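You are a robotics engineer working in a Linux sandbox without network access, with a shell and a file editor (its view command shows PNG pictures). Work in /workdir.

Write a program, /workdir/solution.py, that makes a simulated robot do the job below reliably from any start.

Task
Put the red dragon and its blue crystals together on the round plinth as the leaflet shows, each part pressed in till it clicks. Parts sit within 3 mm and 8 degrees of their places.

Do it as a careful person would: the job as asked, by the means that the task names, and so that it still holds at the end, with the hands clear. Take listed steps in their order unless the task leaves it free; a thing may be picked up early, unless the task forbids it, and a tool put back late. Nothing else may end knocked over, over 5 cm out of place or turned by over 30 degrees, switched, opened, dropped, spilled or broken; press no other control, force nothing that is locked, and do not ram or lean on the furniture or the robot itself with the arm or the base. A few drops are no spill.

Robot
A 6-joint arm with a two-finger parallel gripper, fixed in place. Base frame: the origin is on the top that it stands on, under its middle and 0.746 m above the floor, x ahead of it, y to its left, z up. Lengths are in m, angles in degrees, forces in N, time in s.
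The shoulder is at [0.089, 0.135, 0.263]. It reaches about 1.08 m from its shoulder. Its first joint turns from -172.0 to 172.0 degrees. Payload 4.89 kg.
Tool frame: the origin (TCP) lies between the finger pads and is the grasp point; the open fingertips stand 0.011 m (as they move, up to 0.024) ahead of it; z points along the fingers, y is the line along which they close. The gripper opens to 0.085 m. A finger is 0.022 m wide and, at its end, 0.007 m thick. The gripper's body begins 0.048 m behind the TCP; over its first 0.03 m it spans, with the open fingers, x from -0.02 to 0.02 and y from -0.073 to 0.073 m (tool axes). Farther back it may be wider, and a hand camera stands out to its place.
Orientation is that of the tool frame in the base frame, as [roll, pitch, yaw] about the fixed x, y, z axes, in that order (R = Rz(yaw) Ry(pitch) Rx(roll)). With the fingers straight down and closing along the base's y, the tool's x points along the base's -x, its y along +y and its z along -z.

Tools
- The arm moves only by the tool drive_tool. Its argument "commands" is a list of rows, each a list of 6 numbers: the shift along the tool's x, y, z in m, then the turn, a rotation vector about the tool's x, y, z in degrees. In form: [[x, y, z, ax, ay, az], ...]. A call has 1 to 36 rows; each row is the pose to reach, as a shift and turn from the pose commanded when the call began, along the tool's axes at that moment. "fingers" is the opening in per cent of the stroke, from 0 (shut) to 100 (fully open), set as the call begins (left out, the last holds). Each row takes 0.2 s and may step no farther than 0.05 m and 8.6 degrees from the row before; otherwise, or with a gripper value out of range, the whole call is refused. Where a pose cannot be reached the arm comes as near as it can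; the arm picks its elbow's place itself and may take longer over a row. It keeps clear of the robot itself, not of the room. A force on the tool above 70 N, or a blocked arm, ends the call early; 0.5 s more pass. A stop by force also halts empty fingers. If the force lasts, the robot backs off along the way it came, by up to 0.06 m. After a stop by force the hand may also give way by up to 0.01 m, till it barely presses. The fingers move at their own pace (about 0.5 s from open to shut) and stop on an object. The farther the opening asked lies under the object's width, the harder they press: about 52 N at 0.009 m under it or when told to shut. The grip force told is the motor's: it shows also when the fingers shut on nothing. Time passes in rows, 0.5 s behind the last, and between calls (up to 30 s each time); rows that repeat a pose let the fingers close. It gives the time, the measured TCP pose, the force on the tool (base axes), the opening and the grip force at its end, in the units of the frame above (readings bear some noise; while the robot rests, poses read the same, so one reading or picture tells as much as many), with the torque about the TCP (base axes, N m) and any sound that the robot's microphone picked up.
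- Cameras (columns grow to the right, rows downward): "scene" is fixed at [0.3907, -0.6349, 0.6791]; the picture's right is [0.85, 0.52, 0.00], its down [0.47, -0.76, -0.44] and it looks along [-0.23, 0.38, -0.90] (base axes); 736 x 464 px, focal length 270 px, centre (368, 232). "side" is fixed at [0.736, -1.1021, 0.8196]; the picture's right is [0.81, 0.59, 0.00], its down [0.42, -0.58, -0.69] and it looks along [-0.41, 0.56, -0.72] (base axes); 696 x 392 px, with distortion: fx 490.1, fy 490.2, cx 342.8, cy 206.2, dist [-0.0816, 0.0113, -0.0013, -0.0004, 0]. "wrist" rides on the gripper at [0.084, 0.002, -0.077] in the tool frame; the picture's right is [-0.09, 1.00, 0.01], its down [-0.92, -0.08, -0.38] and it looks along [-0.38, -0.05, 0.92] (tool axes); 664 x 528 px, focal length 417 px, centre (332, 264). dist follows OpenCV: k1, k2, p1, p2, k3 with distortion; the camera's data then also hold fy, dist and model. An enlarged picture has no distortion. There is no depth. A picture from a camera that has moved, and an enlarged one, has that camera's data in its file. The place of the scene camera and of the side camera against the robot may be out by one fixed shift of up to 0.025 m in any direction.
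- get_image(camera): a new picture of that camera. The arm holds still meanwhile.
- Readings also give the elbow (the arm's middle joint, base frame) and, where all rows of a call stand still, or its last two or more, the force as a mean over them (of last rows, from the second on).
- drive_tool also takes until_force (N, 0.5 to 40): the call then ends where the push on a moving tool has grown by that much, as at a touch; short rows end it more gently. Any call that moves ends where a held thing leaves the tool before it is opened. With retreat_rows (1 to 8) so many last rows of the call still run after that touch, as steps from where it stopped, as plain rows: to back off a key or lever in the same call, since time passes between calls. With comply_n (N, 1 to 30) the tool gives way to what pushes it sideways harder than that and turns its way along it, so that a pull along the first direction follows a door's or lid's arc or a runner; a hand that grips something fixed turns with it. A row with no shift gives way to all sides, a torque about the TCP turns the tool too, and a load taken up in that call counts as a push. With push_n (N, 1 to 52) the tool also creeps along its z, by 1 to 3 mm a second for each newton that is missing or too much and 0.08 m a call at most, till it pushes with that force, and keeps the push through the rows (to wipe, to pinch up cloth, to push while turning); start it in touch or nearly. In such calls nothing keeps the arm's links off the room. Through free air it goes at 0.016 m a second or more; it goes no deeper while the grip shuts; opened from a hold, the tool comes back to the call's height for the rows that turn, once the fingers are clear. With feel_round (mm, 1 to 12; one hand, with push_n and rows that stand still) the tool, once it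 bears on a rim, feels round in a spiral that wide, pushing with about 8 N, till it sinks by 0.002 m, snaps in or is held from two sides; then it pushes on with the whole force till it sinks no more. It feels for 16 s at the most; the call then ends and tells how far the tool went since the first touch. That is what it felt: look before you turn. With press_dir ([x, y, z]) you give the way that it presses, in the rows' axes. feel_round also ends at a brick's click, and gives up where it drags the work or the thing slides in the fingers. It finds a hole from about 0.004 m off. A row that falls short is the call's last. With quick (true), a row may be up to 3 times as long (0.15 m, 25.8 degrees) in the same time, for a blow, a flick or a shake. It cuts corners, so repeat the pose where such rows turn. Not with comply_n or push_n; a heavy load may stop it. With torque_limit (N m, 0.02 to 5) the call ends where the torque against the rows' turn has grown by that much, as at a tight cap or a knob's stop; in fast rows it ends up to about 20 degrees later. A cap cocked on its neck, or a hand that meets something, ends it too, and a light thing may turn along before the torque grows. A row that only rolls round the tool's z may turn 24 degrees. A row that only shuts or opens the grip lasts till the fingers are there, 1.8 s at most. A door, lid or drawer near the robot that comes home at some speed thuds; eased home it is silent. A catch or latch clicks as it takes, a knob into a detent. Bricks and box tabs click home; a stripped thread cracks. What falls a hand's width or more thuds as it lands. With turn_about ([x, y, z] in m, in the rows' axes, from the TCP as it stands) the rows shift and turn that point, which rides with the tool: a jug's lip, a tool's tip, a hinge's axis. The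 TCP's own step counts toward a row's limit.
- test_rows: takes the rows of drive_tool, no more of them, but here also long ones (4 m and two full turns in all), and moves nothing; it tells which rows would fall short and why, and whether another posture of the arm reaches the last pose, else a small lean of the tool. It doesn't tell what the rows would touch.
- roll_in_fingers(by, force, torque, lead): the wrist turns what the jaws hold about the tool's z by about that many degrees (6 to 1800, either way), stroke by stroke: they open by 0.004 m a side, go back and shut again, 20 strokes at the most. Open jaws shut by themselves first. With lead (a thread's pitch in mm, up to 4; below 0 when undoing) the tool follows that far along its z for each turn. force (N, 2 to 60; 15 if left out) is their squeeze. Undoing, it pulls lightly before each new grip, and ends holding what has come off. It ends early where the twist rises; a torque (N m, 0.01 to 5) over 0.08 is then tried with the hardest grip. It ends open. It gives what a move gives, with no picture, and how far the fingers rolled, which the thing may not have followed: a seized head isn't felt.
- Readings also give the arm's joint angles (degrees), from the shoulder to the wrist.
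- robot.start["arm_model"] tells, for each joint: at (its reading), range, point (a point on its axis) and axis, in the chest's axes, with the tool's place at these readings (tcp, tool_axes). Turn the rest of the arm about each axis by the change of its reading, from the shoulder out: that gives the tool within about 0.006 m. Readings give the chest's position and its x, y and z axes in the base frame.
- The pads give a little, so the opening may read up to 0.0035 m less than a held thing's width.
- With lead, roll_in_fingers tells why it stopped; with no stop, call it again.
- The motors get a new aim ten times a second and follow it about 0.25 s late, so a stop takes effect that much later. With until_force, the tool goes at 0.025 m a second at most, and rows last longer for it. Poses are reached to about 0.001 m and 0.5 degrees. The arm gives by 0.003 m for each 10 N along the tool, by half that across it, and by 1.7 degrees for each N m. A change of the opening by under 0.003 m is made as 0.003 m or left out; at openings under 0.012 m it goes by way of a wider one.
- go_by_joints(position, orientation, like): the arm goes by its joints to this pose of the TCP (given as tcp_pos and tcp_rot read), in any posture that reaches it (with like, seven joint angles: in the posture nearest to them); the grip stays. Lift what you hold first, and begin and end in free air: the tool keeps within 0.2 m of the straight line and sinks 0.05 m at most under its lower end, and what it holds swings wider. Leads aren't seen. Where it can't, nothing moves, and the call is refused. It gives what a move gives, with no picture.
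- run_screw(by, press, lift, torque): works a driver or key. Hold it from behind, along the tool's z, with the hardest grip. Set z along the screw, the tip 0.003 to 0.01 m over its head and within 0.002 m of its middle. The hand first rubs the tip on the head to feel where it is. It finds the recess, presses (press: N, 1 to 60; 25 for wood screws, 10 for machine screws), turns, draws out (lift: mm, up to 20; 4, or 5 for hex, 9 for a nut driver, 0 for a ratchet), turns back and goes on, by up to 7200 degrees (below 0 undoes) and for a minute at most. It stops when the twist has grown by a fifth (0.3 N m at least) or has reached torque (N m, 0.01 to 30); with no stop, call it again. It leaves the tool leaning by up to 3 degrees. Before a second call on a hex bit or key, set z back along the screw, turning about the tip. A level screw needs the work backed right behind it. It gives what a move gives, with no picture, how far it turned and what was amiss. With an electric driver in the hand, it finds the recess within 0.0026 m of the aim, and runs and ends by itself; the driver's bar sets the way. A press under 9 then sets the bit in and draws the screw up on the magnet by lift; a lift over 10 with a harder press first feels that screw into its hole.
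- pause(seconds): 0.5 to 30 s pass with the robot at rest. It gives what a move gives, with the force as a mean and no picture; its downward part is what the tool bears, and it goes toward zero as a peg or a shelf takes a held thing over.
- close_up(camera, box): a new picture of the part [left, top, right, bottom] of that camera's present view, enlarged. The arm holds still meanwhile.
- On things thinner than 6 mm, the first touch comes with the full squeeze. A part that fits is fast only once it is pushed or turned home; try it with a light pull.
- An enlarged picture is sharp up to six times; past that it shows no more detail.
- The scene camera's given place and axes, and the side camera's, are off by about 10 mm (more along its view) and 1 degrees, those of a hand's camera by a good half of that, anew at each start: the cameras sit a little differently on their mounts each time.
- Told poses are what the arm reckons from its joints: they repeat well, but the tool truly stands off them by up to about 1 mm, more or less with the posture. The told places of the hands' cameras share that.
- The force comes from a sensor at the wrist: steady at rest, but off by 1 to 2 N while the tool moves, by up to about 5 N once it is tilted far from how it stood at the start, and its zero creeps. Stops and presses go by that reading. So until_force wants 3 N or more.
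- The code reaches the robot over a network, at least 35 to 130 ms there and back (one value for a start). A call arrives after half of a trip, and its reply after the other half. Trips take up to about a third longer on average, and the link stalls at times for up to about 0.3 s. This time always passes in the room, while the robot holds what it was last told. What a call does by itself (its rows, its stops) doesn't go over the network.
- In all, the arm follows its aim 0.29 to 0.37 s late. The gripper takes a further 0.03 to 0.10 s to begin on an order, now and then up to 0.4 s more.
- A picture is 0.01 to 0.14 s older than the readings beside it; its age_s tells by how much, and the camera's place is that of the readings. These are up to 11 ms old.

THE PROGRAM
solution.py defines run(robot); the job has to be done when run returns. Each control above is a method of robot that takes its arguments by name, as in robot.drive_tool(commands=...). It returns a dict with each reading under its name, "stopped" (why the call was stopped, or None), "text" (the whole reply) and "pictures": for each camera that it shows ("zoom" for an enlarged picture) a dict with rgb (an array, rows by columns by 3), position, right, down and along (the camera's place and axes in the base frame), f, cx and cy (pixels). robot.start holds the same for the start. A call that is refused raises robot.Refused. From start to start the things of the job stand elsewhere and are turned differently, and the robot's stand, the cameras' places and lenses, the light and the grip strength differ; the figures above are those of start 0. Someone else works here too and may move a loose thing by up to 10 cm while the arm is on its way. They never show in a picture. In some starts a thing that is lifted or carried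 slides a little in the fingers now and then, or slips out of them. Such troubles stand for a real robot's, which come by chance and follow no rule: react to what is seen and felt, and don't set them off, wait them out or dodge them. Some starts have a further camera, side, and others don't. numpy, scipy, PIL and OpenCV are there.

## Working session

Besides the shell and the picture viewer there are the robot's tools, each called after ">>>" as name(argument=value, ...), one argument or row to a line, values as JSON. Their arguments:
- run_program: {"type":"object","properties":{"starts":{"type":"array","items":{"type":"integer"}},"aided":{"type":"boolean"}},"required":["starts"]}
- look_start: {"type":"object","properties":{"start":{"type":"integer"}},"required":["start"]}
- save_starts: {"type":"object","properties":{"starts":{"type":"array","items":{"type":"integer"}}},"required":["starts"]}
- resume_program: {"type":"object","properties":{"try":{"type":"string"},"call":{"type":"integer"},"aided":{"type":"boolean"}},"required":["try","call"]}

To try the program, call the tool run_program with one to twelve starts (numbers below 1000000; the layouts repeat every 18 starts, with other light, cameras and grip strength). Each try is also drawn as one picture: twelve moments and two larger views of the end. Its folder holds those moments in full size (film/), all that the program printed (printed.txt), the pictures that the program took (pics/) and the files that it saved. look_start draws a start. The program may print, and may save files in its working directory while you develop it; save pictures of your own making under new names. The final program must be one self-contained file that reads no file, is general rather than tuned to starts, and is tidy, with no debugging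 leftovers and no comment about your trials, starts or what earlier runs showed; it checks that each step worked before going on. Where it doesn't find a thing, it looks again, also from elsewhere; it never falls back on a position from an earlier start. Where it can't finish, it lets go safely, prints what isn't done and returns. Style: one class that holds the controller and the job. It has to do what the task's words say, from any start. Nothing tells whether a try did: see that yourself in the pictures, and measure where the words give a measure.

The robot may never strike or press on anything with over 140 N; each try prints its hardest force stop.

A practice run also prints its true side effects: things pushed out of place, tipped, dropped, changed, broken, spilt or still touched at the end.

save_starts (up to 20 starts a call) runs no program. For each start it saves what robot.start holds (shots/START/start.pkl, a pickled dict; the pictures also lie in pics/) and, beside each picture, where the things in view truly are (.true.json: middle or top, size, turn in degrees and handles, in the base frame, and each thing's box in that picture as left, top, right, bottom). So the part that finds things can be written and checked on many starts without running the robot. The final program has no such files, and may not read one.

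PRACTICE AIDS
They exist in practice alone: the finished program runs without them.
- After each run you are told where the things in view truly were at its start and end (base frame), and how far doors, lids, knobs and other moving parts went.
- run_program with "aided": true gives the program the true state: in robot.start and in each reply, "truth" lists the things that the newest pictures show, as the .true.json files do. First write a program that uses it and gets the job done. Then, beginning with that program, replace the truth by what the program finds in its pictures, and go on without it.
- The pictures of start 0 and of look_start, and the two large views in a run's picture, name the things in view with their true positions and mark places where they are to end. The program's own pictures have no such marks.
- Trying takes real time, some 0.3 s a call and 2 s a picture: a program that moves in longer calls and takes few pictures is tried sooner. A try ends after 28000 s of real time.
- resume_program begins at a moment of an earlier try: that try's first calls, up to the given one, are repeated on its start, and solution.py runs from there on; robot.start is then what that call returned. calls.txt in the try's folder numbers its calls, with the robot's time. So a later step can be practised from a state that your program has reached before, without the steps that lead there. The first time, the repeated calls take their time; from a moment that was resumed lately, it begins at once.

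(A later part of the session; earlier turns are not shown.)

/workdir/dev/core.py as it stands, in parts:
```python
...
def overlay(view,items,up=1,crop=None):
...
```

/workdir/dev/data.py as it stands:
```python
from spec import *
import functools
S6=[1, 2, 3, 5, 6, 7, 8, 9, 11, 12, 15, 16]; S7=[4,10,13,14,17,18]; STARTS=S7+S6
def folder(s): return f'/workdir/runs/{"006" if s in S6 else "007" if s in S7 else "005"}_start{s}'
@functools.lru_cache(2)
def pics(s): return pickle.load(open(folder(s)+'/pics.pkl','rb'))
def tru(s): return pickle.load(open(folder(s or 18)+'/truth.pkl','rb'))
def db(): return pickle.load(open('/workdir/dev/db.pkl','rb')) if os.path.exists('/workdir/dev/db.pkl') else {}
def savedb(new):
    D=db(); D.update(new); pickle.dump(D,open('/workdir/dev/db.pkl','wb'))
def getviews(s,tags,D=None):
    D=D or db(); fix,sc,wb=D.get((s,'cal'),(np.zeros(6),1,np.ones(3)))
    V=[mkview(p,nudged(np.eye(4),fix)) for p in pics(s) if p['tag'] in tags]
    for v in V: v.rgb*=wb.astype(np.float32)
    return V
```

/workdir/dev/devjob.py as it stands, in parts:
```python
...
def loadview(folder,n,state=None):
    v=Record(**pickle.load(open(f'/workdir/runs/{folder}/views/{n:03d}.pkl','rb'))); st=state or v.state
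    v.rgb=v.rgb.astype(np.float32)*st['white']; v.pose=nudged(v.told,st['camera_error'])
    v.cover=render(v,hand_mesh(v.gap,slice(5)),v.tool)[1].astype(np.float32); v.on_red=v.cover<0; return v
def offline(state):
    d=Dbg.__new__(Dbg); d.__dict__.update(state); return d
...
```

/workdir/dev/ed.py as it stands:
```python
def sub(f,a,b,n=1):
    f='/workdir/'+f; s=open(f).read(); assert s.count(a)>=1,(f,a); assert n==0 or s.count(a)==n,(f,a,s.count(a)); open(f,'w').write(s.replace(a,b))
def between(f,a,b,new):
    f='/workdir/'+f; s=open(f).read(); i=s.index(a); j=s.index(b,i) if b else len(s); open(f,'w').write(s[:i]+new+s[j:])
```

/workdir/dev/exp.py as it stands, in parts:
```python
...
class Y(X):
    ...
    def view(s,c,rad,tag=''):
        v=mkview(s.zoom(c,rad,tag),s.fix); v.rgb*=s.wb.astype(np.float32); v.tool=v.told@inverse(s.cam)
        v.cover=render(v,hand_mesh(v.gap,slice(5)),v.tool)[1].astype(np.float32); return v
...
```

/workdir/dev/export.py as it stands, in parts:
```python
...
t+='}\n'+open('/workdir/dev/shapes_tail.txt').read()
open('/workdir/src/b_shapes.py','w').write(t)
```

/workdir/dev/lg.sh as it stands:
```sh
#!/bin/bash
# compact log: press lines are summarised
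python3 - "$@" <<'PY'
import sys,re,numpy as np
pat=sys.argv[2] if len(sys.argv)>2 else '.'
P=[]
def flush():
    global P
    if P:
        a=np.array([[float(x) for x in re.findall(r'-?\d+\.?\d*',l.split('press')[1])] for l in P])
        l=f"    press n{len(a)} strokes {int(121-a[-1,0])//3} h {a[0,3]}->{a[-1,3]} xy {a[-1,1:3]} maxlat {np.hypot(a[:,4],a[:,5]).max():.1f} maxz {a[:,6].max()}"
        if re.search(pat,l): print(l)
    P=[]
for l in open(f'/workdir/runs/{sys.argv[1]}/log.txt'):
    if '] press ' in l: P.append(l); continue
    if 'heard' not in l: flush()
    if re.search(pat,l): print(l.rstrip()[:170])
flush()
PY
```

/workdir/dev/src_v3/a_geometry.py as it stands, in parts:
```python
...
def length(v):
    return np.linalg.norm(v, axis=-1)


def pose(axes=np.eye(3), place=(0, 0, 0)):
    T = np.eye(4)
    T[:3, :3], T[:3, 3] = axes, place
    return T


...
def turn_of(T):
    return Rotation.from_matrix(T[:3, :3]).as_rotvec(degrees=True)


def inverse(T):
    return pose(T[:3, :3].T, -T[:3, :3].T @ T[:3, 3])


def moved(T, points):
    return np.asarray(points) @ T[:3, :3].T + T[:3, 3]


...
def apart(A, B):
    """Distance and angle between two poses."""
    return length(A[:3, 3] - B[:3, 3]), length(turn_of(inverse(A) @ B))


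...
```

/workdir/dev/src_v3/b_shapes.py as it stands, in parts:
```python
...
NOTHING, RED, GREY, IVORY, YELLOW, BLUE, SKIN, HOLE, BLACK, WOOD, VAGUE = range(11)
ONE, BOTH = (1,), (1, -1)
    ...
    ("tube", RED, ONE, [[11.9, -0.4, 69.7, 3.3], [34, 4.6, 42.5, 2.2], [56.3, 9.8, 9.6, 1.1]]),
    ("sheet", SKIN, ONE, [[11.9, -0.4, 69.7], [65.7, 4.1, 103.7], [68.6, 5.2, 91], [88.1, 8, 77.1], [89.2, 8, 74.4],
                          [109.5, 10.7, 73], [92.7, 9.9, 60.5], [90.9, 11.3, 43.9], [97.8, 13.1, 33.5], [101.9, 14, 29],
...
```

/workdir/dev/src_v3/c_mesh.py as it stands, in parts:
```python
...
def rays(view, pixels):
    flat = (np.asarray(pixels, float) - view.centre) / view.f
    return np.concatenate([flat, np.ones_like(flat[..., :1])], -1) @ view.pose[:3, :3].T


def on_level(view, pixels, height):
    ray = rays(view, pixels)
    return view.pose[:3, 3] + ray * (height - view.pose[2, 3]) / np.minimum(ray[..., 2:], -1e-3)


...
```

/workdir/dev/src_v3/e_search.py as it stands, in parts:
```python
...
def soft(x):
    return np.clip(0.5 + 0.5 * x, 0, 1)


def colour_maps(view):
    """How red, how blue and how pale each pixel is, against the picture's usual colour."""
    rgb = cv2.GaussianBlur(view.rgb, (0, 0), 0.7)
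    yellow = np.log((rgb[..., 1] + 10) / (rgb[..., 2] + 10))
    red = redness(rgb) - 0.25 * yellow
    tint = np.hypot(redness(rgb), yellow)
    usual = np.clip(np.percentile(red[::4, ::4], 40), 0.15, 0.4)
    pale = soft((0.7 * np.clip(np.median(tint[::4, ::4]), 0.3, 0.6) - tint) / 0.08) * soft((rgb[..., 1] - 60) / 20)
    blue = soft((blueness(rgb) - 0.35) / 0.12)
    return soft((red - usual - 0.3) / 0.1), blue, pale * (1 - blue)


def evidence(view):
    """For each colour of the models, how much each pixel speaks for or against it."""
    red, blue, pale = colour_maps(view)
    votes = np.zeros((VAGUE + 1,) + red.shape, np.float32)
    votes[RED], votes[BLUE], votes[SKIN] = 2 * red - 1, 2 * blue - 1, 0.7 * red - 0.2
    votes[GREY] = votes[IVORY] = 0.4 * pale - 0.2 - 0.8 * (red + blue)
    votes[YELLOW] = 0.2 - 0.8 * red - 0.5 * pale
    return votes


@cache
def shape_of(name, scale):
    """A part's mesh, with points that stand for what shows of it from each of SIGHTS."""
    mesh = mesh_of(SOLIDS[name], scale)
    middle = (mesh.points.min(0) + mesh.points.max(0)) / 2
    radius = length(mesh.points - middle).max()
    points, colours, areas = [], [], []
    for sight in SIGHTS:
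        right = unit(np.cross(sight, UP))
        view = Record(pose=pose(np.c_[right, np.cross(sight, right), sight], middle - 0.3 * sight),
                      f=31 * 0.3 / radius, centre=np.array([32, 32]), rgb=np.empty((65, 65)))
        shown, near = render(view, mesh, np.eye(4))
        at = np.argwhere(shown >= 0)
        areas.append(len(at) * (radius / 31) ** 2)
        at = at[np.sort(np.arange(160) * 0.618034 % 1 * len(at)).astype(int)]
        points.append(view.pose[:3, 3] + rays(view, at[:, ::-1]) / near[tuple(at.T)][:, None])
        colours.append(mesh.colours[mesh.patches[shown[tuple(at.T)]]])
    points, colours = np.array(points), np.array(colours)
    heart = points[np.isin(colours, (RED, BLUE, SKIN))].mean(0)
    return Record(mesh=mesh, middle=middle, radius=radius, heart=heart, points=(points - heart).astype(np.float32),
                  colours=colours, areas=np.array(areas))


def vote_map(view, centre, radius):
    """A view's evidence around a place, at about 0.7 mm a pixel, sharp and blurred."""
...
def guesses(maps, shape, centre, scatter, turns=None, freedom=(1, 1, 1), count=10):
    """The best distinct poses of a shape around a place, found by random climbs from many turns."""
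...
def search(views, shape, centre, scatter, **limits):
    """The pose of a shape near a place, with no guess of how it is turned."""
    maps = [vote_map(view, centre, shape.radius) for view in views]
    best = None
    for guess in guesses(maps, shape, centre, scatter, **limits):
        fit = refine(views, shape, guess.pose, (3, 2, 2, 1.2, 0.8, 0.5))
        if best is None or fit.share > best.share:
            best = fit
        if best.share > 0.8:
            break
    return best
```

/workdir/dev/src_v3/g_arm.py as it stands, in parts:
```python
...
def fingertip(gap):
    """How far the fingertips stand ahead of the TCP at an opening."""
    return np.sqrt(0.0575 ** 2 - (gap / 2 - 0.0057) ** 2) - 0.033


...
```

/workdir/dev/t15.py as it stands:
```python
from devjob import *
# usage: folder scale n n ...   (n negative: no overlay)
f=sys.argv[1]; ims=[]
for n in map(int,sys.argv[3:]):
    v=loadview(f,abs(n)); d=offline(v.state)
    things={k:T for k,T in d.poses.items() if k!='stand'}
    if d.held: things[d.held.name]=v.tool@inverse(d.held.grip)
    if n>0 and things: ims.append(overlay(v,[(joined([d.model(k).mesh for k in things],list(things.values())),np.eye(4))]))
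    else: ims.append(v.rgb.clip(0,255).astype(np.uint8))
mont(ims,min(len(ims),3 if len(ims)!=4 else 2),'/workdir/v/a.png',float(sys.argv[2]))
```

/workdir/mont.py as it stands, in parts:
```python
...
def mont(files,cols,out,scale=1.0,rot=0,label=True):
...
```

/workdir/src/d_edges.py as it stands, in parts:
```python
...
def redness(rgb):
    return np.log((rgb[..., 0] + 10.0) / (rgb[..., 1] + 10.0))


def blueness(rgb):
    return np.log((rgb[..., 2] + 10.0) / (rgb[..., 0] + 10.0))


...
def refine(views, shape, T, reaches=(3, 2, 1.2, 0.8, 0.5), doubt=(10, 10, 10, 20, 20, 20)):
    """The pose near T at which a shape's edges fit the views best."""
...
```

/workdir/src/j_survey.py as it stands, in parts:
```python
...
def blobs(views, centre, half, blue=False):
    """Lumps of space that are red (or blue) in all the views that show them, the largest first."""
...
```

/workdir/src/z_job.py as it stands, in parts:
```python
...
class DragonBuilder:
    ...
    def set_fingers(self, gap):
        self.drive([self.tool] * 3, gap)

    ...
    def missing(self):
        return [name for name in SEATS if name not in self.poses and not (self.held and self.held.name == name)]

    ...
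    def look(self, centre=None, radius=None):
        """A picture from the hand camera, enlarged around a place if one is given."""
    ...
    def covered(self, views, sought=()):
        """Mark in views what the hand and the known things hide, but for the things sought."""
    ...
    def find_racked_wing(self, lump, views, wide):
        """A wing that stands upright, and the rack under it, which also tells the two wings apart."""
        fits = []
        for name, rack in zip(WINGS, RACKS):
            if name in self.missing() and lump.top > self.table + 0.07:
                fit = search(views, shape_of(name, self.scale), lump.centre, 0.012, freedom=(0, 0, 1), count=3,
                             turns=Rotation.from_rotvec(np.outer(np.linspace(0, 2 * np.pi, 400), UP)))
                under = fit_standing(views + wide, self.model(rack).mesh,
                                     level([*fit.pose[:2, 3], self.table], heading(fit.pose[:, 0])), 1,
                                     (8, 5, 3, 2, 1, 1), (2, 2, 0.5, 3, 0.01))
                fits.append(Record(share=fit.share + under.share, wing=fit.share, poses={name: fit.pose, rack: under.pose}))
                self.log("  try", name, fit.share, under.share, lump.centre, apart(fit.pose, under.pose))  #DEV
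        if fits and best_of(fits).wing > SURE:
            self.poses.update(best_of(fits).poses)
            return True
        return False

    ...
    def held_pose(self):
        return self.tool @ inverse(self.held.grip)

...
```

```bash
cd /workdir && cat > /tmp/e.py <<'E'
import sys; sys.path.insert(0,'/workdir/dev')
from ed import *
between('src/z_job.py','    def check_held(self):','        ways = np.r_[[UP]','''    def pinch(self):
        """Where the fingers squeeze the held part, in its axes."""
        return moved(self.held.grip, UP * (fingertip(self.gap) - 8 * MM))

    def check_held(self):
        """See how the part sits in the fingers; a big change has to fit clearly better. Returns the view."""
        name, T = self.held.name, self.held_pose()
        shape = shape_of(name, self.scale)
        pinned = Record(mesh=shape.mesh, middle=self.pinch())
        views = self.covered([self.look(moved(T, shape.middle), shape.radius + 0.012)], [name])
        fit = refine(views, pinned, T, (2, 2, 1.2, 0.8, 0.5), (0.7, 0.7, 0.7, 3, 3, 3))
        if fit.share < 0.72:
            turns = Rotation.from_matrix(T[:3, :3]) * Rotation.from_rotvec(
                np.random.default_rng(5).normal(size=(300, 3)) * 0.25)
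            others = [refine(views, pinned, T, (8, 6, 4, 3, 2, 1.2, 0.8, 0.5), [slid] * 3 + [6] * 3) for slid in (0.7, 4)]
            for other in others + [search(views, shape, moved(T, shape.heart), 0.002, turns=turns, count=4)]:
                if other.share > max(fit.share + 0.08, 0.55):
                    fit = other
        E = inverse(T) @ fit.pose  #DEV
        self.log("in hand", fit.share, (E[:3, 3] / MM).round(1), turn_of(E).round(1), "gap", self.gap / MM)  #DEV
        if fit.share > 0.45:
            self.held.grip = inverse(fit.pose) @ self.tool
        return views[0]

    def lift(self):
        """Raise the held part a little, the way that is most clear.

        Held near its middle, it gets a light grip, since a hard one flings a part that slips."""
        if self.gap > 7.5 * MM and length(self.pinch() - shape_of(self.held.name, self.scale).heart) < 0.027:
            self.set_fingers(self.gap - 3.5 * MM)
''')
E
python3 /tmp/e.py; for f in runs/021_* runs/030_*; do echo "$f: $(grep -h 'slipped' $f/log.txt | awk '{printf "%s %s %s; ", $1,$5,$6}')"; done; dev/lg.sh 030_start0 | tail -60 | head -45
```

```text
runs/021_start1: 
runs/021_start2: [376s tail slipped; 
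runs/021_start3: [504s tail slipped; [542s tail slipped; 
runs/021_start4: [557s neck slipped; 
runs/021_start7: [359s tail slipped; 
runs/021_start8: [320s body slipped; 
runs/030_start0: [572s tail slipped; [902s left wing; 
runs/030_start10: [313s body slipped; [419s tail slipped; [462s tail slipped; 
runs/030_start11: 
runs/030_start12: 
runs/030_start13: 
runs/030_start9: [940s left wing; 
[2953s p527] try left wing 0.19 0.13 [ 0.216 -0.307 0.019] (np.float64(0.03214217636561344), np.float64(2.824264037332777))
[2953s p527] try left wing 0.26 [ 0.216 -0.307 0.019] 578 0.05 0.07
[2975s p531] try left wing 0.28 [ 0.215 -0.309 0.019] 430 0.05 0.06
[2984s p533] try left wing 0.36 0.12 [ 0.211 -0.304 0.017] (np.float64(0.05334978616982102), np.float64(3.311377552818817))
[2984s p533] try left wing 0.31 [ 0.211 -0.304 0.017] 471 0.05 0.07
[3010s p537] try left wing 0.29 [ 0.217 -0.314 0.015] 203 0.06 0.06
[3024s p539] SETBACK the left wing wasn't found
[3041s p543] try left wing 0.23 0.16 [ 0.219 -0.317 0.031] (np.float64(0.002509779534311472), np.float64(4.171551340514563))
[3041s p543] try left wing 0.24 [ 0.219 -0.317 0.031] 391 0.05 0.09
[3060s p547] try left wing 0.21 0.13 [ 0.214 -0.306 0.024] (np.float64(0.029810855677237413), np.float64(2.2837563867885486))
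[3060s p547] try left wing 0.31 [ 0.214 -0.306 0.024] 719 0.06 0.09
[3078s p551] try left wing 0.17 0.12 [ 0.215 -0.308 0.022] (np.float64(0.02567786662143363), np.float64(1.6841463791506566))
[3078s p551] try left wing 0.37 [ 0.215 -0.308 0.022] 685 0.05 0.08
[3088s p553] try left wing 0.25 0.13 [ 0.209 -0.302 0.019] (np.float64(0.0588958467906115), np.float64(2.765190126643692))
[3088s p553] try left wing 0.34 [ 0.209 -0.302 0.019] 992 0.05 0.09
[3108s p557] try left wing 0.18 0.13 [ 0.212 -0.305 0.021] (np.float64(0.0314204953505109), np.float64(1.8057150374324327))
[3108s p557] try left wing 0.25 [ 0.212 -0.305 0.021] 752 0.06 0.08
[3118s p559] try left wing 0.3 0.12 [ 0.209 -0.302 0.019] (np.float64(0.05028018838902653), np.float64(3.5601894053422667))
[3118s p559] try left wing 0.37 [ 0.209 -0.302 0.019] 987 0.05 0.09
[3136s p563] try left wing 0.18 0.13 [ 0.216 -0.307 0.02 ] (np.float64(0.02823708666533038), np.float64(1.8343464750693712))
[3136s p563] try left wing 0.23 [ 0.216 -0.307 0.02 ] 592 0.05 0.07
[3158s p567] try left wing 0.27 [ 0.216 -0.31 0.019] 445 0.05 0.06
[3183s p571] try left wing 0.28 [ 0.215 -0.314 0.015] 217 0.06 0.06
[3197s p573] SETBACK the left wing wasn't found
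[3213s p577] try left wing 0.21 0.11 [ 0.219 -0.317 0.03 ] (np.float64(0.04950786690434956), np.float64(4.94456126955847))
[3213s p577] try left wing 0.36 [ 0.219 -0.317 0.03 ] 391 0.05 0.09
[3229s p581] try left wing 0.22 0.11 [ 0.215 -0.307 0.024] (np.float64(0.05103333655901044), np.float64(4.046944790122241))
[3229s p581] try left wing 0.31 [ 0.215 -0.307 0.024] 669 0.06 0.09
[3249s p585] try left wing 0.19 0.13 [ 0.215 -0.308 0.022] (np.float64(0.02781848048734151), np.float64(2.2427519167192203))
[3249s p585] try left wing 0.24 [ 0.215 -0.308 0.022] 649 0.05 0.08
[3259s p587] try left wing 0.24 0.14 [ 0.21 -0.302 0.02 ] (np.float64(0.05625326830030007), np.float64(1.9570142942069861))
[3259s p587] try left wing 0.4 [ 0.21 -0.302 0.02 ] 914 0.05 0.09
[3277s p591] try left wing 0.2 0.13 [ 0.212 -0.305 0.021] (np.float64(0.03034313152118119), np.float64(3.034050359443631))
[3277s p591] try left wing 0.29 [ 0.212 -0.305 0.021] 715 0.06 0.08
[3287s p593] try left wing 0.2 0.12 [ 0.205 -0.356 0.121] (np.float64(0.009598462368892462), np.float64(2.6456726097786696))
[3287s p593] try left wing 0.23 [ 0.205 -0.356 0.121] 34 0.02 0.14
[3309s p597] try left wing 0.18 0.14 [ 0.216 -0.307 0.019] (np.float64(0.033183104645244946), np.float64(2.813450412996925))
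[3309s p597] try left wing 0.28 [ 0.216 -0.307 0.019] 559 0.05 0.07
[3329s p601] try left wing 0.19 0.14 [ 0.216 -0.309 0.02 ] (np.float64(0.03281032999979694), np.float64(3.3167038438649414))
[3329s p601] try left wing 0.27 [ 0.216 -0.309 0.02 ] 426 0.05 0.07
[3356s p605] try left wing 0.31 [ 0.216 -0.314 0.015] 215 0.06 0.06
[3370s p607] SETBACK the left wing wasn't found
[3386s p611] try left wing 0.22 0.14 [ 0.22 -0.318 0.03 ] (np.float64(0.039886611603267244), np.float64(3.0138083358712837))
[3386s p611] try left wing 0.34 [ 0.22 -0.318 0.03 ] 378 0.05 0.09
[3404s p615] try left wing 0.21 0.12 [ 0.215 -0.307 0.023] (np.float64(0.029125105028179894), np.float64(2.014732117159012))
```

```bash
cd /workdir && python3 dev/t15.py 030_start0 0.8 -121 -122 -123 -124 -125 -126
```

```text
(no output)
```

View /workdir/v/a.png

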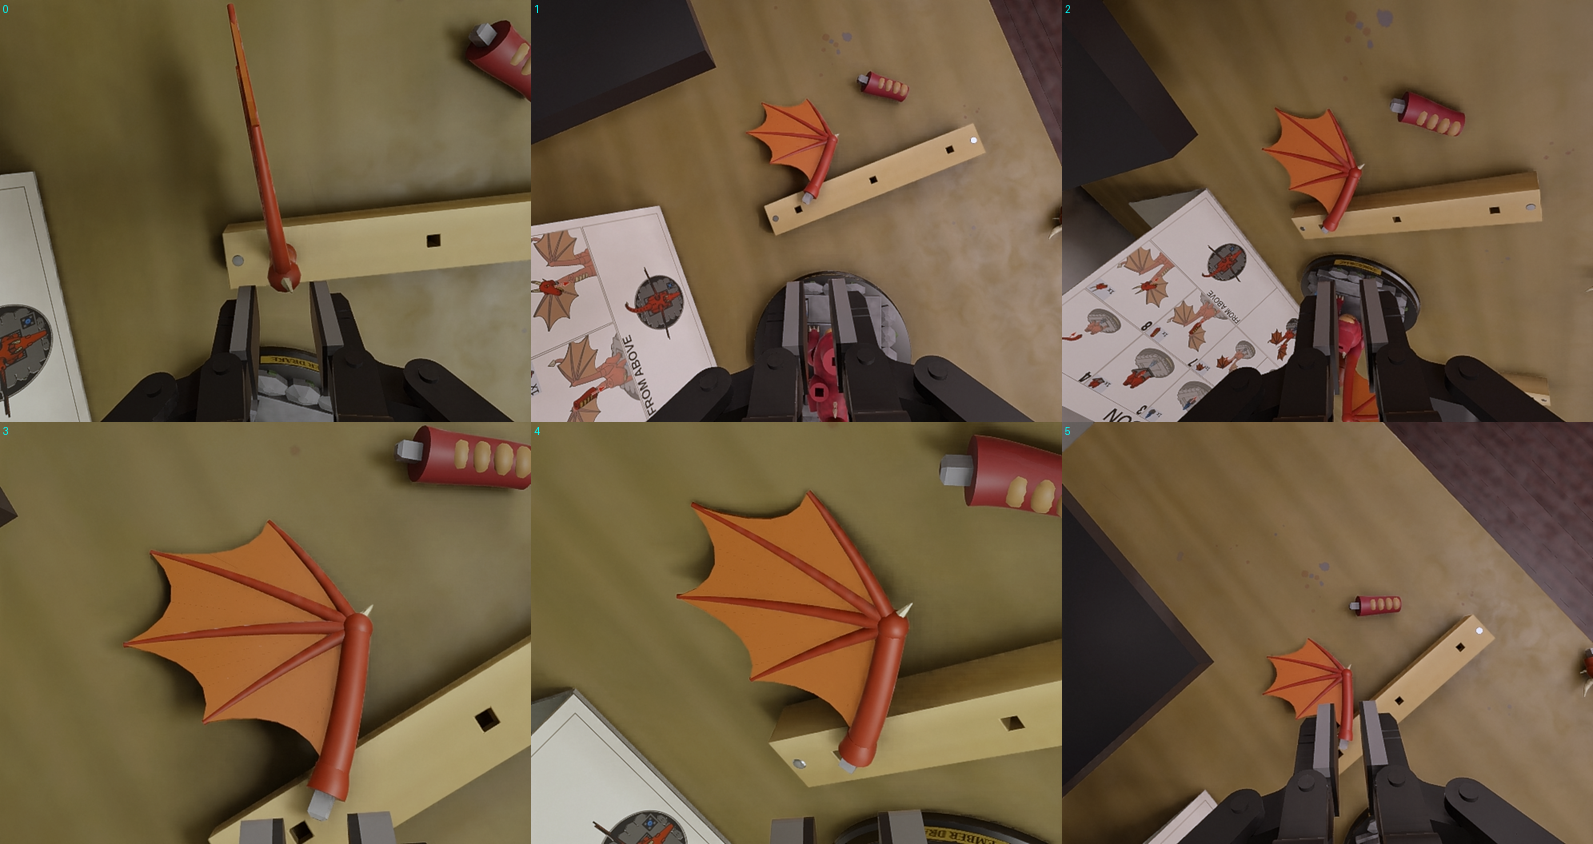

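```bash
cd /workdir && cat > dev/t26.py <<'E'
from devjob import *
f=sys.argv[1]; ns=list(map(int,sys.argv[3:])); name=sys.argv[2]
vs=[loadview(f,n) for n in ns]; d=offline(vs[0].state); vs=d.covered(vs,[name]); sh=shape_of(name,d.scale)
c=on_level(vs[0],np.array(vs[0].rgb.shape[1::-1])/2,d.table+.02)
l=blobs(vs,np.r_[c[:2],d.table],.12)[0]; print(l)
maps=[vote_map(v,l.centre,sh.radius) for v in vs]; ims=[]
for g in guesses(maps,sh,l.centre,.008):
    r=refine(vs,sh,g.pose,(3,2,2,1.2,.8,.5)); r2=refine(vs,sh,g.pose,(8,6,4,3,2,2,1.2,.8,.5)); print(round(g.score),round(r.share,2),round(r2.share,2),g.pose[2,:3],np.round(apart(g.pose,r2.pose),3))
    if len(ims)<4: ims+=[overlay(vs[0],[(sh.mesh,g.pose)]),overlay(vs[0],[(sh.mesh,r2.pose)])]
ims+=[(np.dstack(colour_maps(v))*255).astype(np.uint8) for v in vs]
mont(ims,3,'/workdir/v/a.png',.8)
E
python3 dev/t26.py 030_start0 "left wing" 124 125
```

```text
namespace(centre=array([ 0.2228, -0.3071,  0.014 ]), top=np.float64(0.05705294385552406), size=209, radius=np.float64(0.04935912972735382))
361 0.21 0.2 [-0.221   0.2546  0.9415] [0.004 2.625]
346 0.24 0.21 [-0.9072 -0.2344 -0.3492] [0.002 5.75 ]
343 0.18 0.21 [-0.4309  0.0862 -0.8983] [0.002 8.079]
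330 0.18 0.22 [-0.5836  0.4746  0.6589] [0.007 3.827]
305 0.13 0.14 [-0.6423 -0.3926  0.6582] [0.003 6.863]
302 0.18 0.16 [ 0.4882 -0.2533  0.8352] [0.006 5.44 ]
296 0.21 0.2 [ 0.6859 -0.0307 -0.7271] [0.007 2.96 ]
295 0.22 0.21 [-0.9396  0.3146  0.1347] [0.009 9.634]
285 0.24 0.24 [0.1847 0.2218 0.9574] [0.01  5.753]
280 0.19 0.2 [ 0.3079  0.1335 -0.942 ] [0.005 2.837]
```

View /workdir/v/a.png

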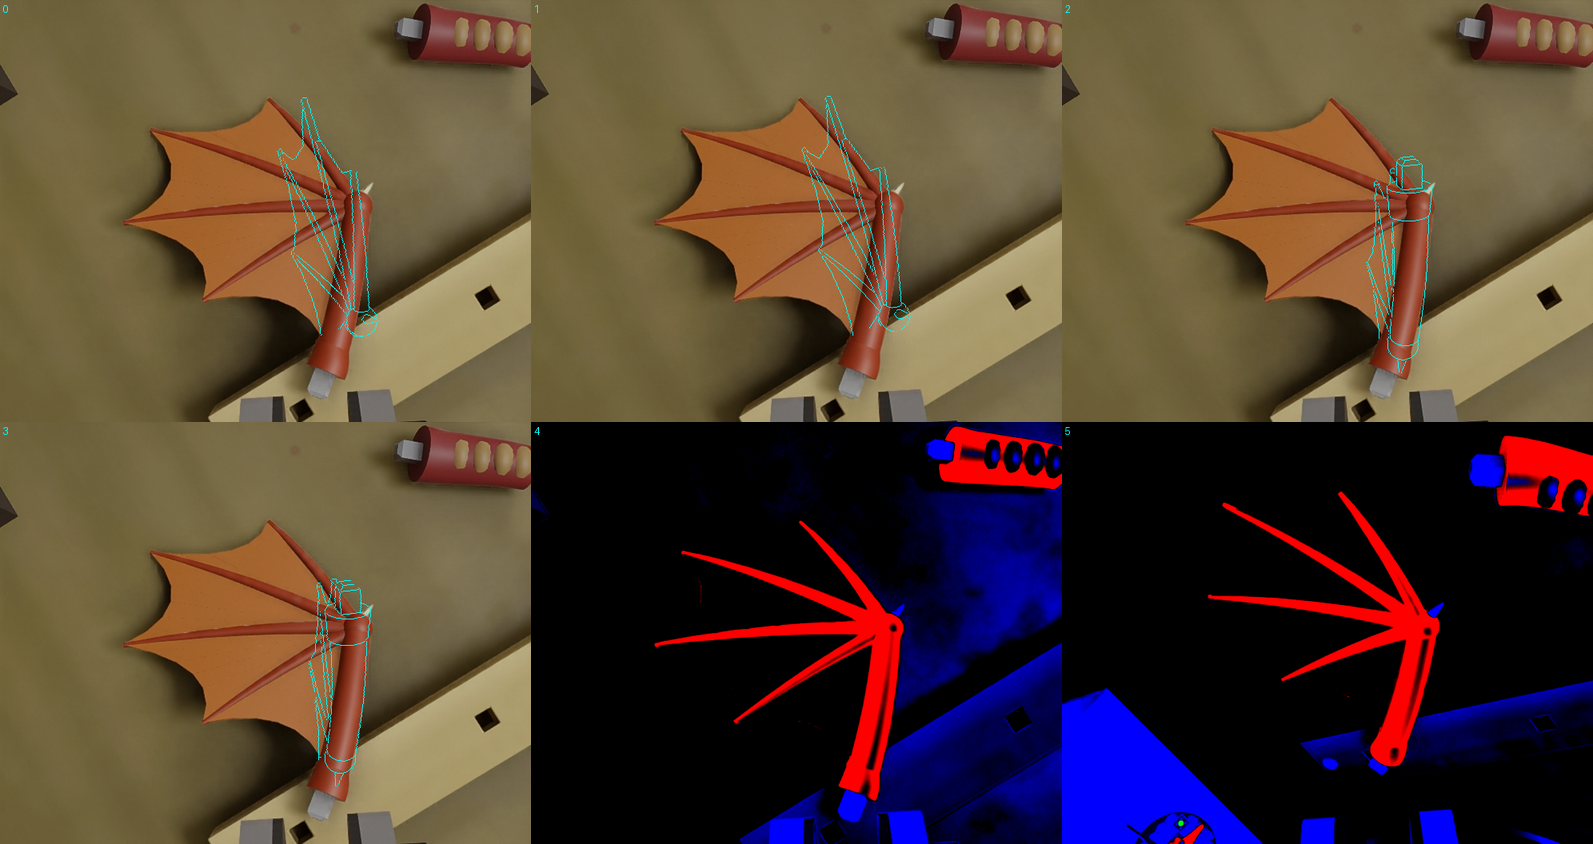

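```bash
cd /workdir && cat > /tmp/e.py <<'E'
import sys; sys.path.insert(0,'/workdir/dev')
from ed import *
between('src/e_search.py','def colour_maps','@cache\ndef shape_of','''def evidence(view):
    """For each colour of the models, how much each pixel speaks for or against it."""
    rgb = cv2.GaussianBlur(view.rgb, (0, 0), 0.7)
    warm, yellow = redness(rgb), np.log((rgb[..., 1] + 10) / (rgb[..., 2] + 10))
    red, tint = warm - 0.25 * yellow, np.hypot(warm, yellow)
    red = soft((red - np.clip(np.percentile(red[::4, ::4], 40), 0.15, 0.4) - 0.3) / 0.1)
    warm = soft((warm - np.clip(np.median(warm[::4, ::4]), 0.1, 0.45) - 0.2) / 0.08)
    blue = soft((blueness(rgb) - 0.35) / 0.12)
    pale = soft((0.7 * np.clip(np.median(tint[::4, ::4]), 0.3, 0.6) - tint) / 0.08)
    pale *= soft((rgb[..., 1] - 60) / 20) * (1 - blue)
    votes = np.zeros((VAGUE + 1,) + red.shape, np.float32)
    votes[RED], votes[BLUE], votes[SKIN] = 2 * red - 1, 2 * blue - 1, warm - 0.5
    votes[GREY] = votes[IVORY] = 0.4 * pale - 0.2 - 0.8 * (red + blue)
    votes[YELLOW] = 0.2 - 0.8 * red - 0.5 * pale
    return votes


''')
sub('dev/t26.py','(np.dstack(colour_maps(v))*255)','(np.dstack(evidence(v)[[RED,SKIN,BLUE]])*120+128)')
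E
python3 /tmp/e.py; grep -n colour_maps src/*; python3 dev/t26.py 030_start0 "left wing" 124 125; dev/lg.sh 030_start13 | grep -n -m8 -A6 "SETBACK the left" | head -40
```

```text
namespace(centre=array([ 0.2228, -0.3071,  0.014 ]), top=np.float64(0.05705294385552406), size=209, radius=np.float64(0.04935912972735382))
2908 0.79 0.78 [-0.3458  0.8945 -0.2835] [0.009 7.22 ]
2297 0.39 0.5 [-0.2263  0.9577  0.1776] [ 0.026 19.059]
2023 0.29 0.45 [0.157  0.9844 0.0793] [ 0.027 24.119]
2013 0.23 0.8 [-0.2339  0.7467 -0.6227] [ 0.023 27.05 ]
1965 0.29 0.81 [ 0.1141  0.9275 -0.356 ] [ 0.018 24.684]
1813 0.25 0.26 [ 0.0751  0.5671 -0.8202] [0.007 7.172]
1687 0.27 0.28 [-0.6603  0.6892  0.2983] [0.008 9.759]
1611 0.32 0.26 [0.0416 0.8097 0.5854] [0.002 2.469]
1541 0.19 0.29 [ 0.4991  0.7662 -0.4048] [ 0.008 27.456]
1538 0.2 0.27 [-0.4488  0.7938 -0.4105] [ 0.009 11.614]
45:[478s p39] SETBACK the left wing didn't go into its hole
46-[482s p39] TRUE dragon wing [ 0.107 -0.356 0.068] -> [ 0.13 -0.32 0. ] 93.0 90
47-[489s p42] locate left wing 0.28 [ 0.054 117.019] up [0.97 0.17 0.15]
48-[506s p46] try left wing 0.21 0.17 [ 0.139 -0.352 0.017] (np.float64(0.0697752428572382), np.float64(1.6966214642385913))
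49-[506s p46] try left wing 0.25 [ 0.139 -0.352 0.017] 277 0.06 0.07
50-[523s p50] try left wing 0.21 0.18 [ 0.139 -0.348 0.016] (np.float64(0.06932305116886095), np.float64(1.2952553166522458))
51-[523s p50] try left wing 0.27 [ 0.139 -0.348 0.016] 405 0.06 0.07
--
203:[1406s p177] SETBACK the left wing wasn't found
204-[1423s p181] try left wing 0.28 [ 0.139 -0.353 0.016] 267 0.06 0.06
205-[1440s p185] try left wing 0.27 [ 0.139 -0.346 0.014] 388 0.06 0.06
206-[1456s p189] try left wing 0.27 [ 0.143 -0.347 0.018] 457 0.06 0.07
207-[1476s p193] try left wing 0.28 [ 0.142 -0.347 0.016] 382 0.06 0.07
208-[1485s p195] try left wing 0.32 [ 0.145 -0.342 0.016] 416 0.06 0.07
209-[1505s p199] try left wing 0.27 [ 0.143 -0.344 0.013] 331 0.06 0.06
--
217:[1576s p213] SETBACK the left wing wasn't found
218-[1592s p217] try left wing 0.28 [ 0.139 -0.35 0.016] 285 0.06 0.06
219-[1610s p221] try left wing 0.29 [ 0.139 -0.346 0.014] 377 0.06 0.07
220-[1625s p225] try left wing 0.3 [ 0.143 -0.347 0.018] 446 0.06 0.07
221-[1646s p229] try left wing 0.28 [ 0.142 -0.346 0.016] 366 0.06 0.07
222-[1655s p231] try left wing 0.29 [ 0.146 -0.343 0.016] 399 0.06 0.07
223-[1674s p235] try left wing 0.29 [ 0.142 -0.345 0.012] 324 0.06 0.06
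--
228:[1734s p247] SETBACK the left wing wasn't found
229-[1752s p251] try left wing 0.27 [ 0.14 -0.349 0.016] 282 0.06 0.06
230-[1769s p255] try left wing 0.35 [ 0.14 -0.345 0.014] 383 0.06 0.07
231-[1785s p259] try left wing 0.3 [ 0.143 -0.347 0.018] 452 0.06 0.07
232-[1806s p263] try left wing 0.29 [ 0.142 -0.346 0.015] 375 0.06 0.07
233-[1814s p265] try left wing 0.32 [ 0.148 -0.342 0.017] 416 0.06 0.07
234-[1834s p269] try left wing 0.29 [ 0.143 -0.345 0.013] 307 0.06 0.06
--
240:[1893s p281] SETBACK the left wing wasn't found
241-[1910s p285] try left wing 0.28 [ 0.14 -0.349 0.016] 284 0.06 0.06
242-[1927s p289] try left wing 0.27 [ 0.139 -0.345 0.014] 382 0.06 0.07
243-[1943s p293] try left wing 0.28 [ 0.142 -0.347 0.018] 446 0.06 0.07
244-[1964s p297] try left wing 0.3 [ 0.142 -0.347 0.015] 359 0.06 0.05
245-[1973s p299] try left wing 0.3 [ 0.146 -0.342 0.016] 413 0.06 0.07
246-[1992s p303] try left wing 0.27 [ 0.142 -0.345 0.013] 324 0.06 0.06
--Exception ignored on flushing sys.stdout:
BrokenPipeError: [Errno 32] Broken pipe
```

View /workdir/v/a.png

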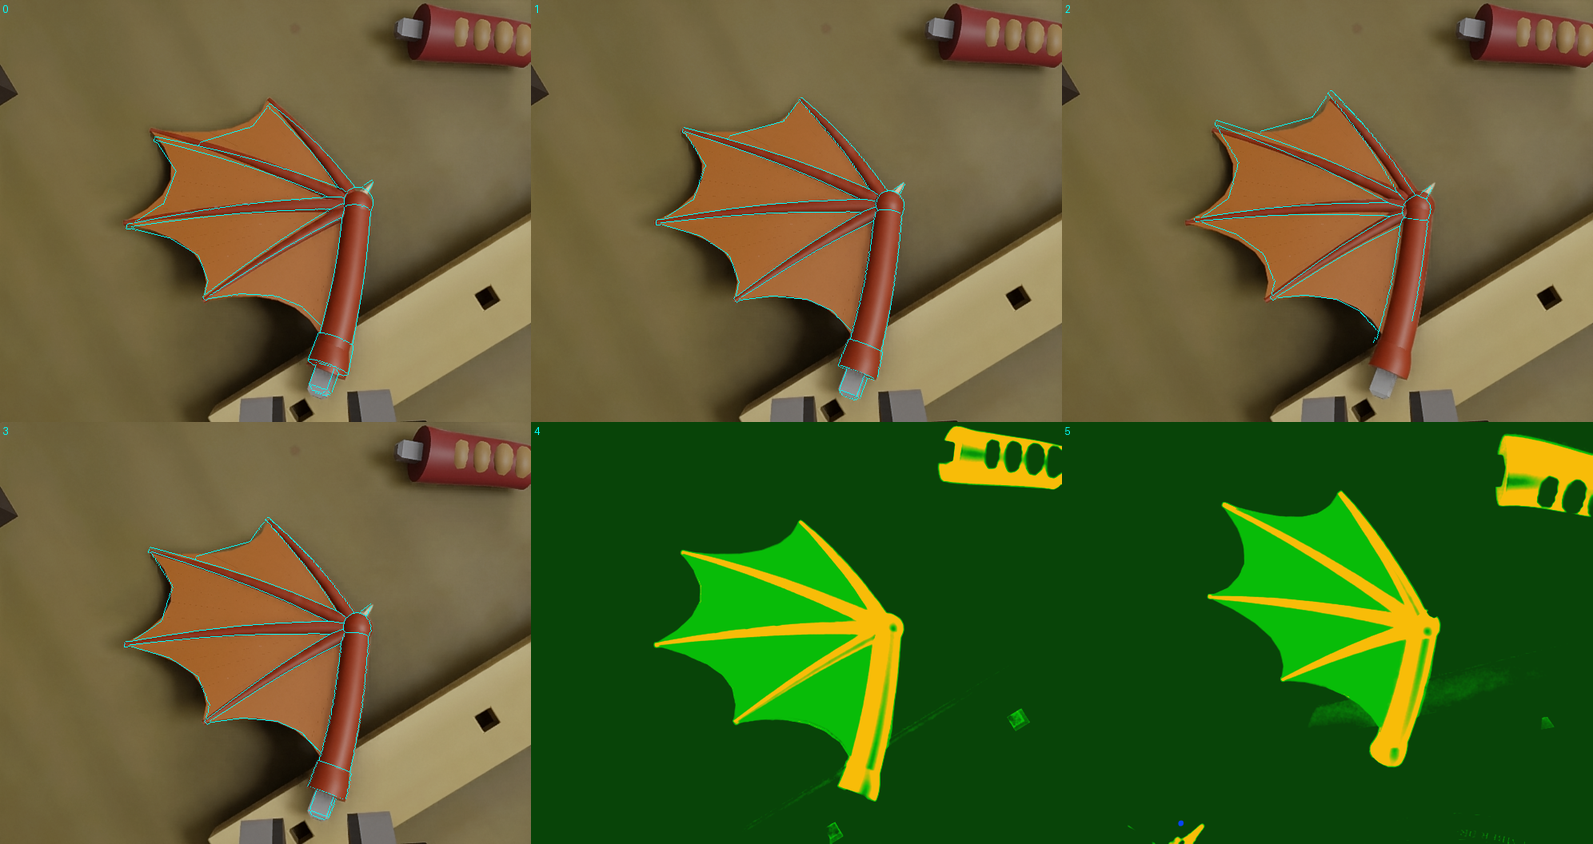

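```bash
cd /workdir && cat > /tmp/t.py <<'E'
import sys; sys.path.insert(0,'/workdir/dev')
from devjob import *
name='left wing'; vs=[loadview('030_start0',n) for n in (124,125)]; d=offline(vs[0].state); vs=d.covered(vs,[name]); sh=shape_of(name,d.scale)
f=search(vs,sh,np.array([ 0.2228, -0.3071,  0.014 ]),.008); v=vs[0]
m=(evidence(v)[SKIN]>0).astype(np.uint8); c=max(cv2.findContours(m,cv2.RETR_EXTERNAL,cv2.CHAIN_APPROX_NONE)[0],key=len); c=cv2.approxPolyDP(c,1.5,True)[:,0]
P=np.array(WING[-1][3]); A=np.linalg.lstsq(np.c_[P[:,0],P[:,2],np.ones(len(P))],P[:,1],rcond=None)[0]; print(A)
o=moved(inverse(f.pose),v.pose[:3,3])/MM/d.scale; r=rays(v,c)@f.pose[:3,:3]; n=np.array([A[0],-1,A[1]]); t=-(o@n+A[2])/(r@n); print((o+r*t[:,None]).round(1))
E
python3 /tmp/t.py; python3 dev/t26.py 030_start13 "left wing" 45 46 | head -4; dev/lg.sh 030_start10 'SETBACK|locate left|try left' | head -20; dev/lg.sh 030_start9 | grep -A28 'left wing slipped' | cut -c1-150
```

```text
[ 0.1268 -0.0761  3.0507]
[[110.4  11.5  73.6]
 [109.9  11.5  71.7]
 [101.4  10.8  66.8]
 [ 95.7  10.5  61.1]
 [ 92.4  10.7  53.9]
 [ 92.8  11.2  47. ]
 [ 96.7  12.5  37.4]
 [103.2  13.9  29.2]
 [102.3  13.9  28. ]
 [ 99.   13.4  29.1]
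 [ 88.2  12.   29.6]
 [ 77.7  10.7  28.9]
 [ 70.1   9.9  26.8]
 [ 63.    9.3  22.4]
 [ 59.3   9.3  17.2]
 [ 57.6   9.6  10.1]
 [ 56.    9.5   8.9]
 [ 52.8   8.9  11.6]
 [ 45.8   7.7  15.3]
 [ 36.8   6.3  18.3]
 [ 28.2   5.1  19.7]
 [ 19.6   4.1  19.1]
 [ 13.4   3.4  17.2]
 [  8.    3.1  13. ]
 [  7.8   4.    0.3]
 [  5.3   3.7  -0.1]
 [ -2.7   2.6   1. ]
 [ -5.1   2.4  -0.1]
 [ -8.1   2.    0. ]
 [ -8.3   1.7   3.8]
 [ -5.8   1.4  11.4]
 [ -4.2   0.3  29.5]
 [  5.9  -1.3  67.4]
 [  5.9  -1.6  71.2]
 [  7.3  -1.7  74.1]
 [  8.8  -1.6  75.5]
 [ 12.4  -1.2  76.5]
 [ 15.1  -0.8  76.2]
 [ 38.3   0.9  91.6]
 [ 57.6   2.6 101.6]
 [ 66.1   3.5 104.9]
 [ 67.8   4.3  96. ]
 [ 70.6   5.1  90.8]
 [ 76.1   6.2  85.6]
 [ 84.7   7.7  80.6]
 [ 99.4   9.9  75.3]]
namespace(centre=array([ 0.152 , -0.3403,  0.0184]), top=np.float64(0.07192721217870712), size=239, radius=np.float64(0.05462269993236762))
2678 0.85 0.85 [-0.2646  0.9633  0.0453] [0.003 6.616]
1937 0.35 0.84 [-0.0113  0.9241 -0.3821] [ 0.023 24.196]
1676 0.36 0.33 [0.41   0.8936 0.1826] [0.004 3.181]
[88s p19] try left wing 0.89 0.85 [ 0.144 -0.368 0.057] (np.float64(0.024565651384220608), np.float64(3.027371220599195))
[313s p52] SETBACK the body slipped out of the fingers
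[419s p68] SETBACK the tail slipped out of the fingers
[462s p76] SETBACK the tail slipped out of the fingers
[649s p102] locate left wing 0.85 [0.001 0.111] up [-0.05 -0.01 1. ]
[903s p111] SETBACK the left wing didn't go into its hole
[913s p114] locate left wing 0.24 [ 0.069 172.026] up [-0.25 0.02 -0.97]
[933s p118] try left wing 0.66 [ 0.172 -0.334 0.007] 175 0.05 0.04
[942s p120] locate left wing 0.84 [0.001 2.298] up [-0.17 0.99 0. ]
[942s p120] SETBACK there is no way to take the left wing to its seat
[954s p123] locate left wing 0.86 [0. 0.16] up [-0.16 0.99 0. ]
[954s p123] SETBACK there is no way to take the left wing to its seat
[967s p126] locate left wing 0.84 [0. 0.152] up [-0.17 0.99 0. ]
[967s p126] SETBACK there is no way to take the left wing to its seat
[979s p129] locate left wing 0.86 [0. 0.121] up [-0.17 0.99 0. ]
[979s p129] SETBACK there is no way to take the left wing to its seat
[992s p132] locate left wing 0.84 [0. 0.175] up [-0.17 0.99 -0. ]
[992s p132] SETBACK there is no way to take the left wing to its seat
[1004s p135] locate left wing 0.84 [0. 0.174] up [-0.16 0.99 0. ]
[1004s p135] SETBACK there is no way to take the left wing to its seat
[940s p127] SETBACK the left wing slipped out of the fingers
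[943s p127] TRUE dragon wing [ 0.267 -0.562 0.136] -> [ 0.123 -0.277 0.039] 94.0 33
[955s p131] try left wing 0.21 0.14 [ 0.125 -0.279 0.051] (np.float64(0.005183219474175448), np.float64(2.027231206619789))
[955s p131] try left wing 0.27 [ 0.125 -0.279 0.051] 265 0.05 0.09
[978s p135] try left wing 0.19 0.16 [ 0.125 -0.282 0.049] (np.float64(0.0067235276752994535), np.float64(1.4296620481141953))
[978s p135] try left wing 0.48 [ 0.125 -0.282 0.049] 331 0.05 0.09
[1000s p139] try left wing 0.2 0.21 [ 0.126 -0.294 0.054] (np.float64(0.004382695364937433), np.float64(1.1006238342427854))
[1000s p139] try left wing 0.31 [ 0.126 -0.294 0.054] 248 0.05 0.09
[1022s p143] try left wing 0.2 0.16 [ 0.126 -0.287 0.052] (np.float64(0.005776112375860772), np.float64(2.0549925848508055))
[1022s p143] try left wing 0.82 [ 0.126 -0.287 0.052] 242 0.05 0.09
[1030s p145] locate left wing 0.82 [0. 0.165] up [-0.55 0.04 0.84]
[1030s p145] plan left wing 7.75 ['left rack', 'plinth'] () 0
[1036s p145] grasp 0 z [ 0.87 0. -0.5 ] tilt 27.0
[1036s p146] pregrasp 0.8 [ 0.3 -0.1 -0.2]
[1040s p146] gripped 14.0 12.57 [ 0. 0. -0.5]
[1044s p147] in hand 0.83 [0. 0.4 0. ] [-0.6 -0.1 -0.4] sd [0.3 0.3 0.5 0.1 0.2 0.1] gap 14.0
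[1052s p147] carried to left rack 6.38 up [0. 0. 1.] tilt 60.0
[1053s p148] in hand 0.8 [-0.1 -0.1 0. ] [ 0.1 0.1 -0. ] sd [0.3 0.3 0.4 0.1 0.2 0.1] gap 13.6
[1053s p148] aim 0.99 [-0.1 -0. -0.1] 0.1
    press n45 strokes 40 h 9.3->9.9 xy [1.2 0.6] maxlat 7.4 maxz 8.4
[1121s p149] in hand 0.83 [-0.2 0.1 -0.1] [ 0.3 0.5 -0.1] sd [0.3 0.3 0.4 0.1 0.2 0.1] gap 14.0
[1124s p149] carried to left rack 6.43 up [-0. 0. 1.] tilt 61.0
[1125s p150] in hand 0.83 [-0.5 0.1 0.2] [0. 0.1 0.1] sd [0.3 0.3 0.5 0.1 0.2 0.1] gap 13.6
[1125s p150] aim 0.99 [-0.1 -0.1 -0. ] -0.0
    press n18 strokes 7 h 9.1->1.9 xy [0.1 0.4] maxlat 4.4 maxz 9.1
[1157s p150] TRUE dragon wing [ 0.123 -0.277 0.039] -> [ 0.254 -0.344 0.066] -176.0 2
[1157s p151] plinth check 0.72 doubted []
[1163s p153] locate left wing 0.44 [0.002 1.105] up [-0.02 -0.01 1. ]
[1187s p159] try left wing 0.61 0.11 [ 0.26 -0.342 0.072] (np.float64(0.02694296246028693), np.float64(1.8944456687340432))
```

```bash
cd /workdir && cat > /tmp/e.py <<'E'
import sys; sys.path.insert(0,'/workdir/dev')
from ed import *
between('src/b_shapes.py','    ("sheet", SKIN',']\nSOLIDS','''    ("sheet", SKIN, ONE, [[11.9, -0.4, 69.7], [65.7, 4.1, 103.7], [69.4, 5, 92], [82, 7.2, 81.5], [109.5, 10.7, 73],
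                          [95, 10, 60.5], [92, 11, 48], [96, 12.6, 37.5], [101.9, 14, 29], [81.8, 11.4, 29.8],
                          [67.5, 9.8, 26], [59.3, 9.5, 17.5], [56.3, 9.8, 9.6], [42.9, 7.4, 16.6], [29.2, 5.1, 19.8],
                          [18, 3.5, 19], [4, 1.8, 11]]),
''')
sub('src/e_search.py','(3, 2, 2, 1.2, 0.8, 0.5))','np.geomspace(0.1 * shape.radius / MM, 0.5, 8))')
sub('src/z_job.py','if name in self.missing() and lump.top','if name in self.missing() and rack not in self.poses and lump.top')
E
python3 /tmp/e.py; python3 dev/t15.py 030_start9 0.8 148 152 153 -158 -159 -130
```

```text
(no output)
```

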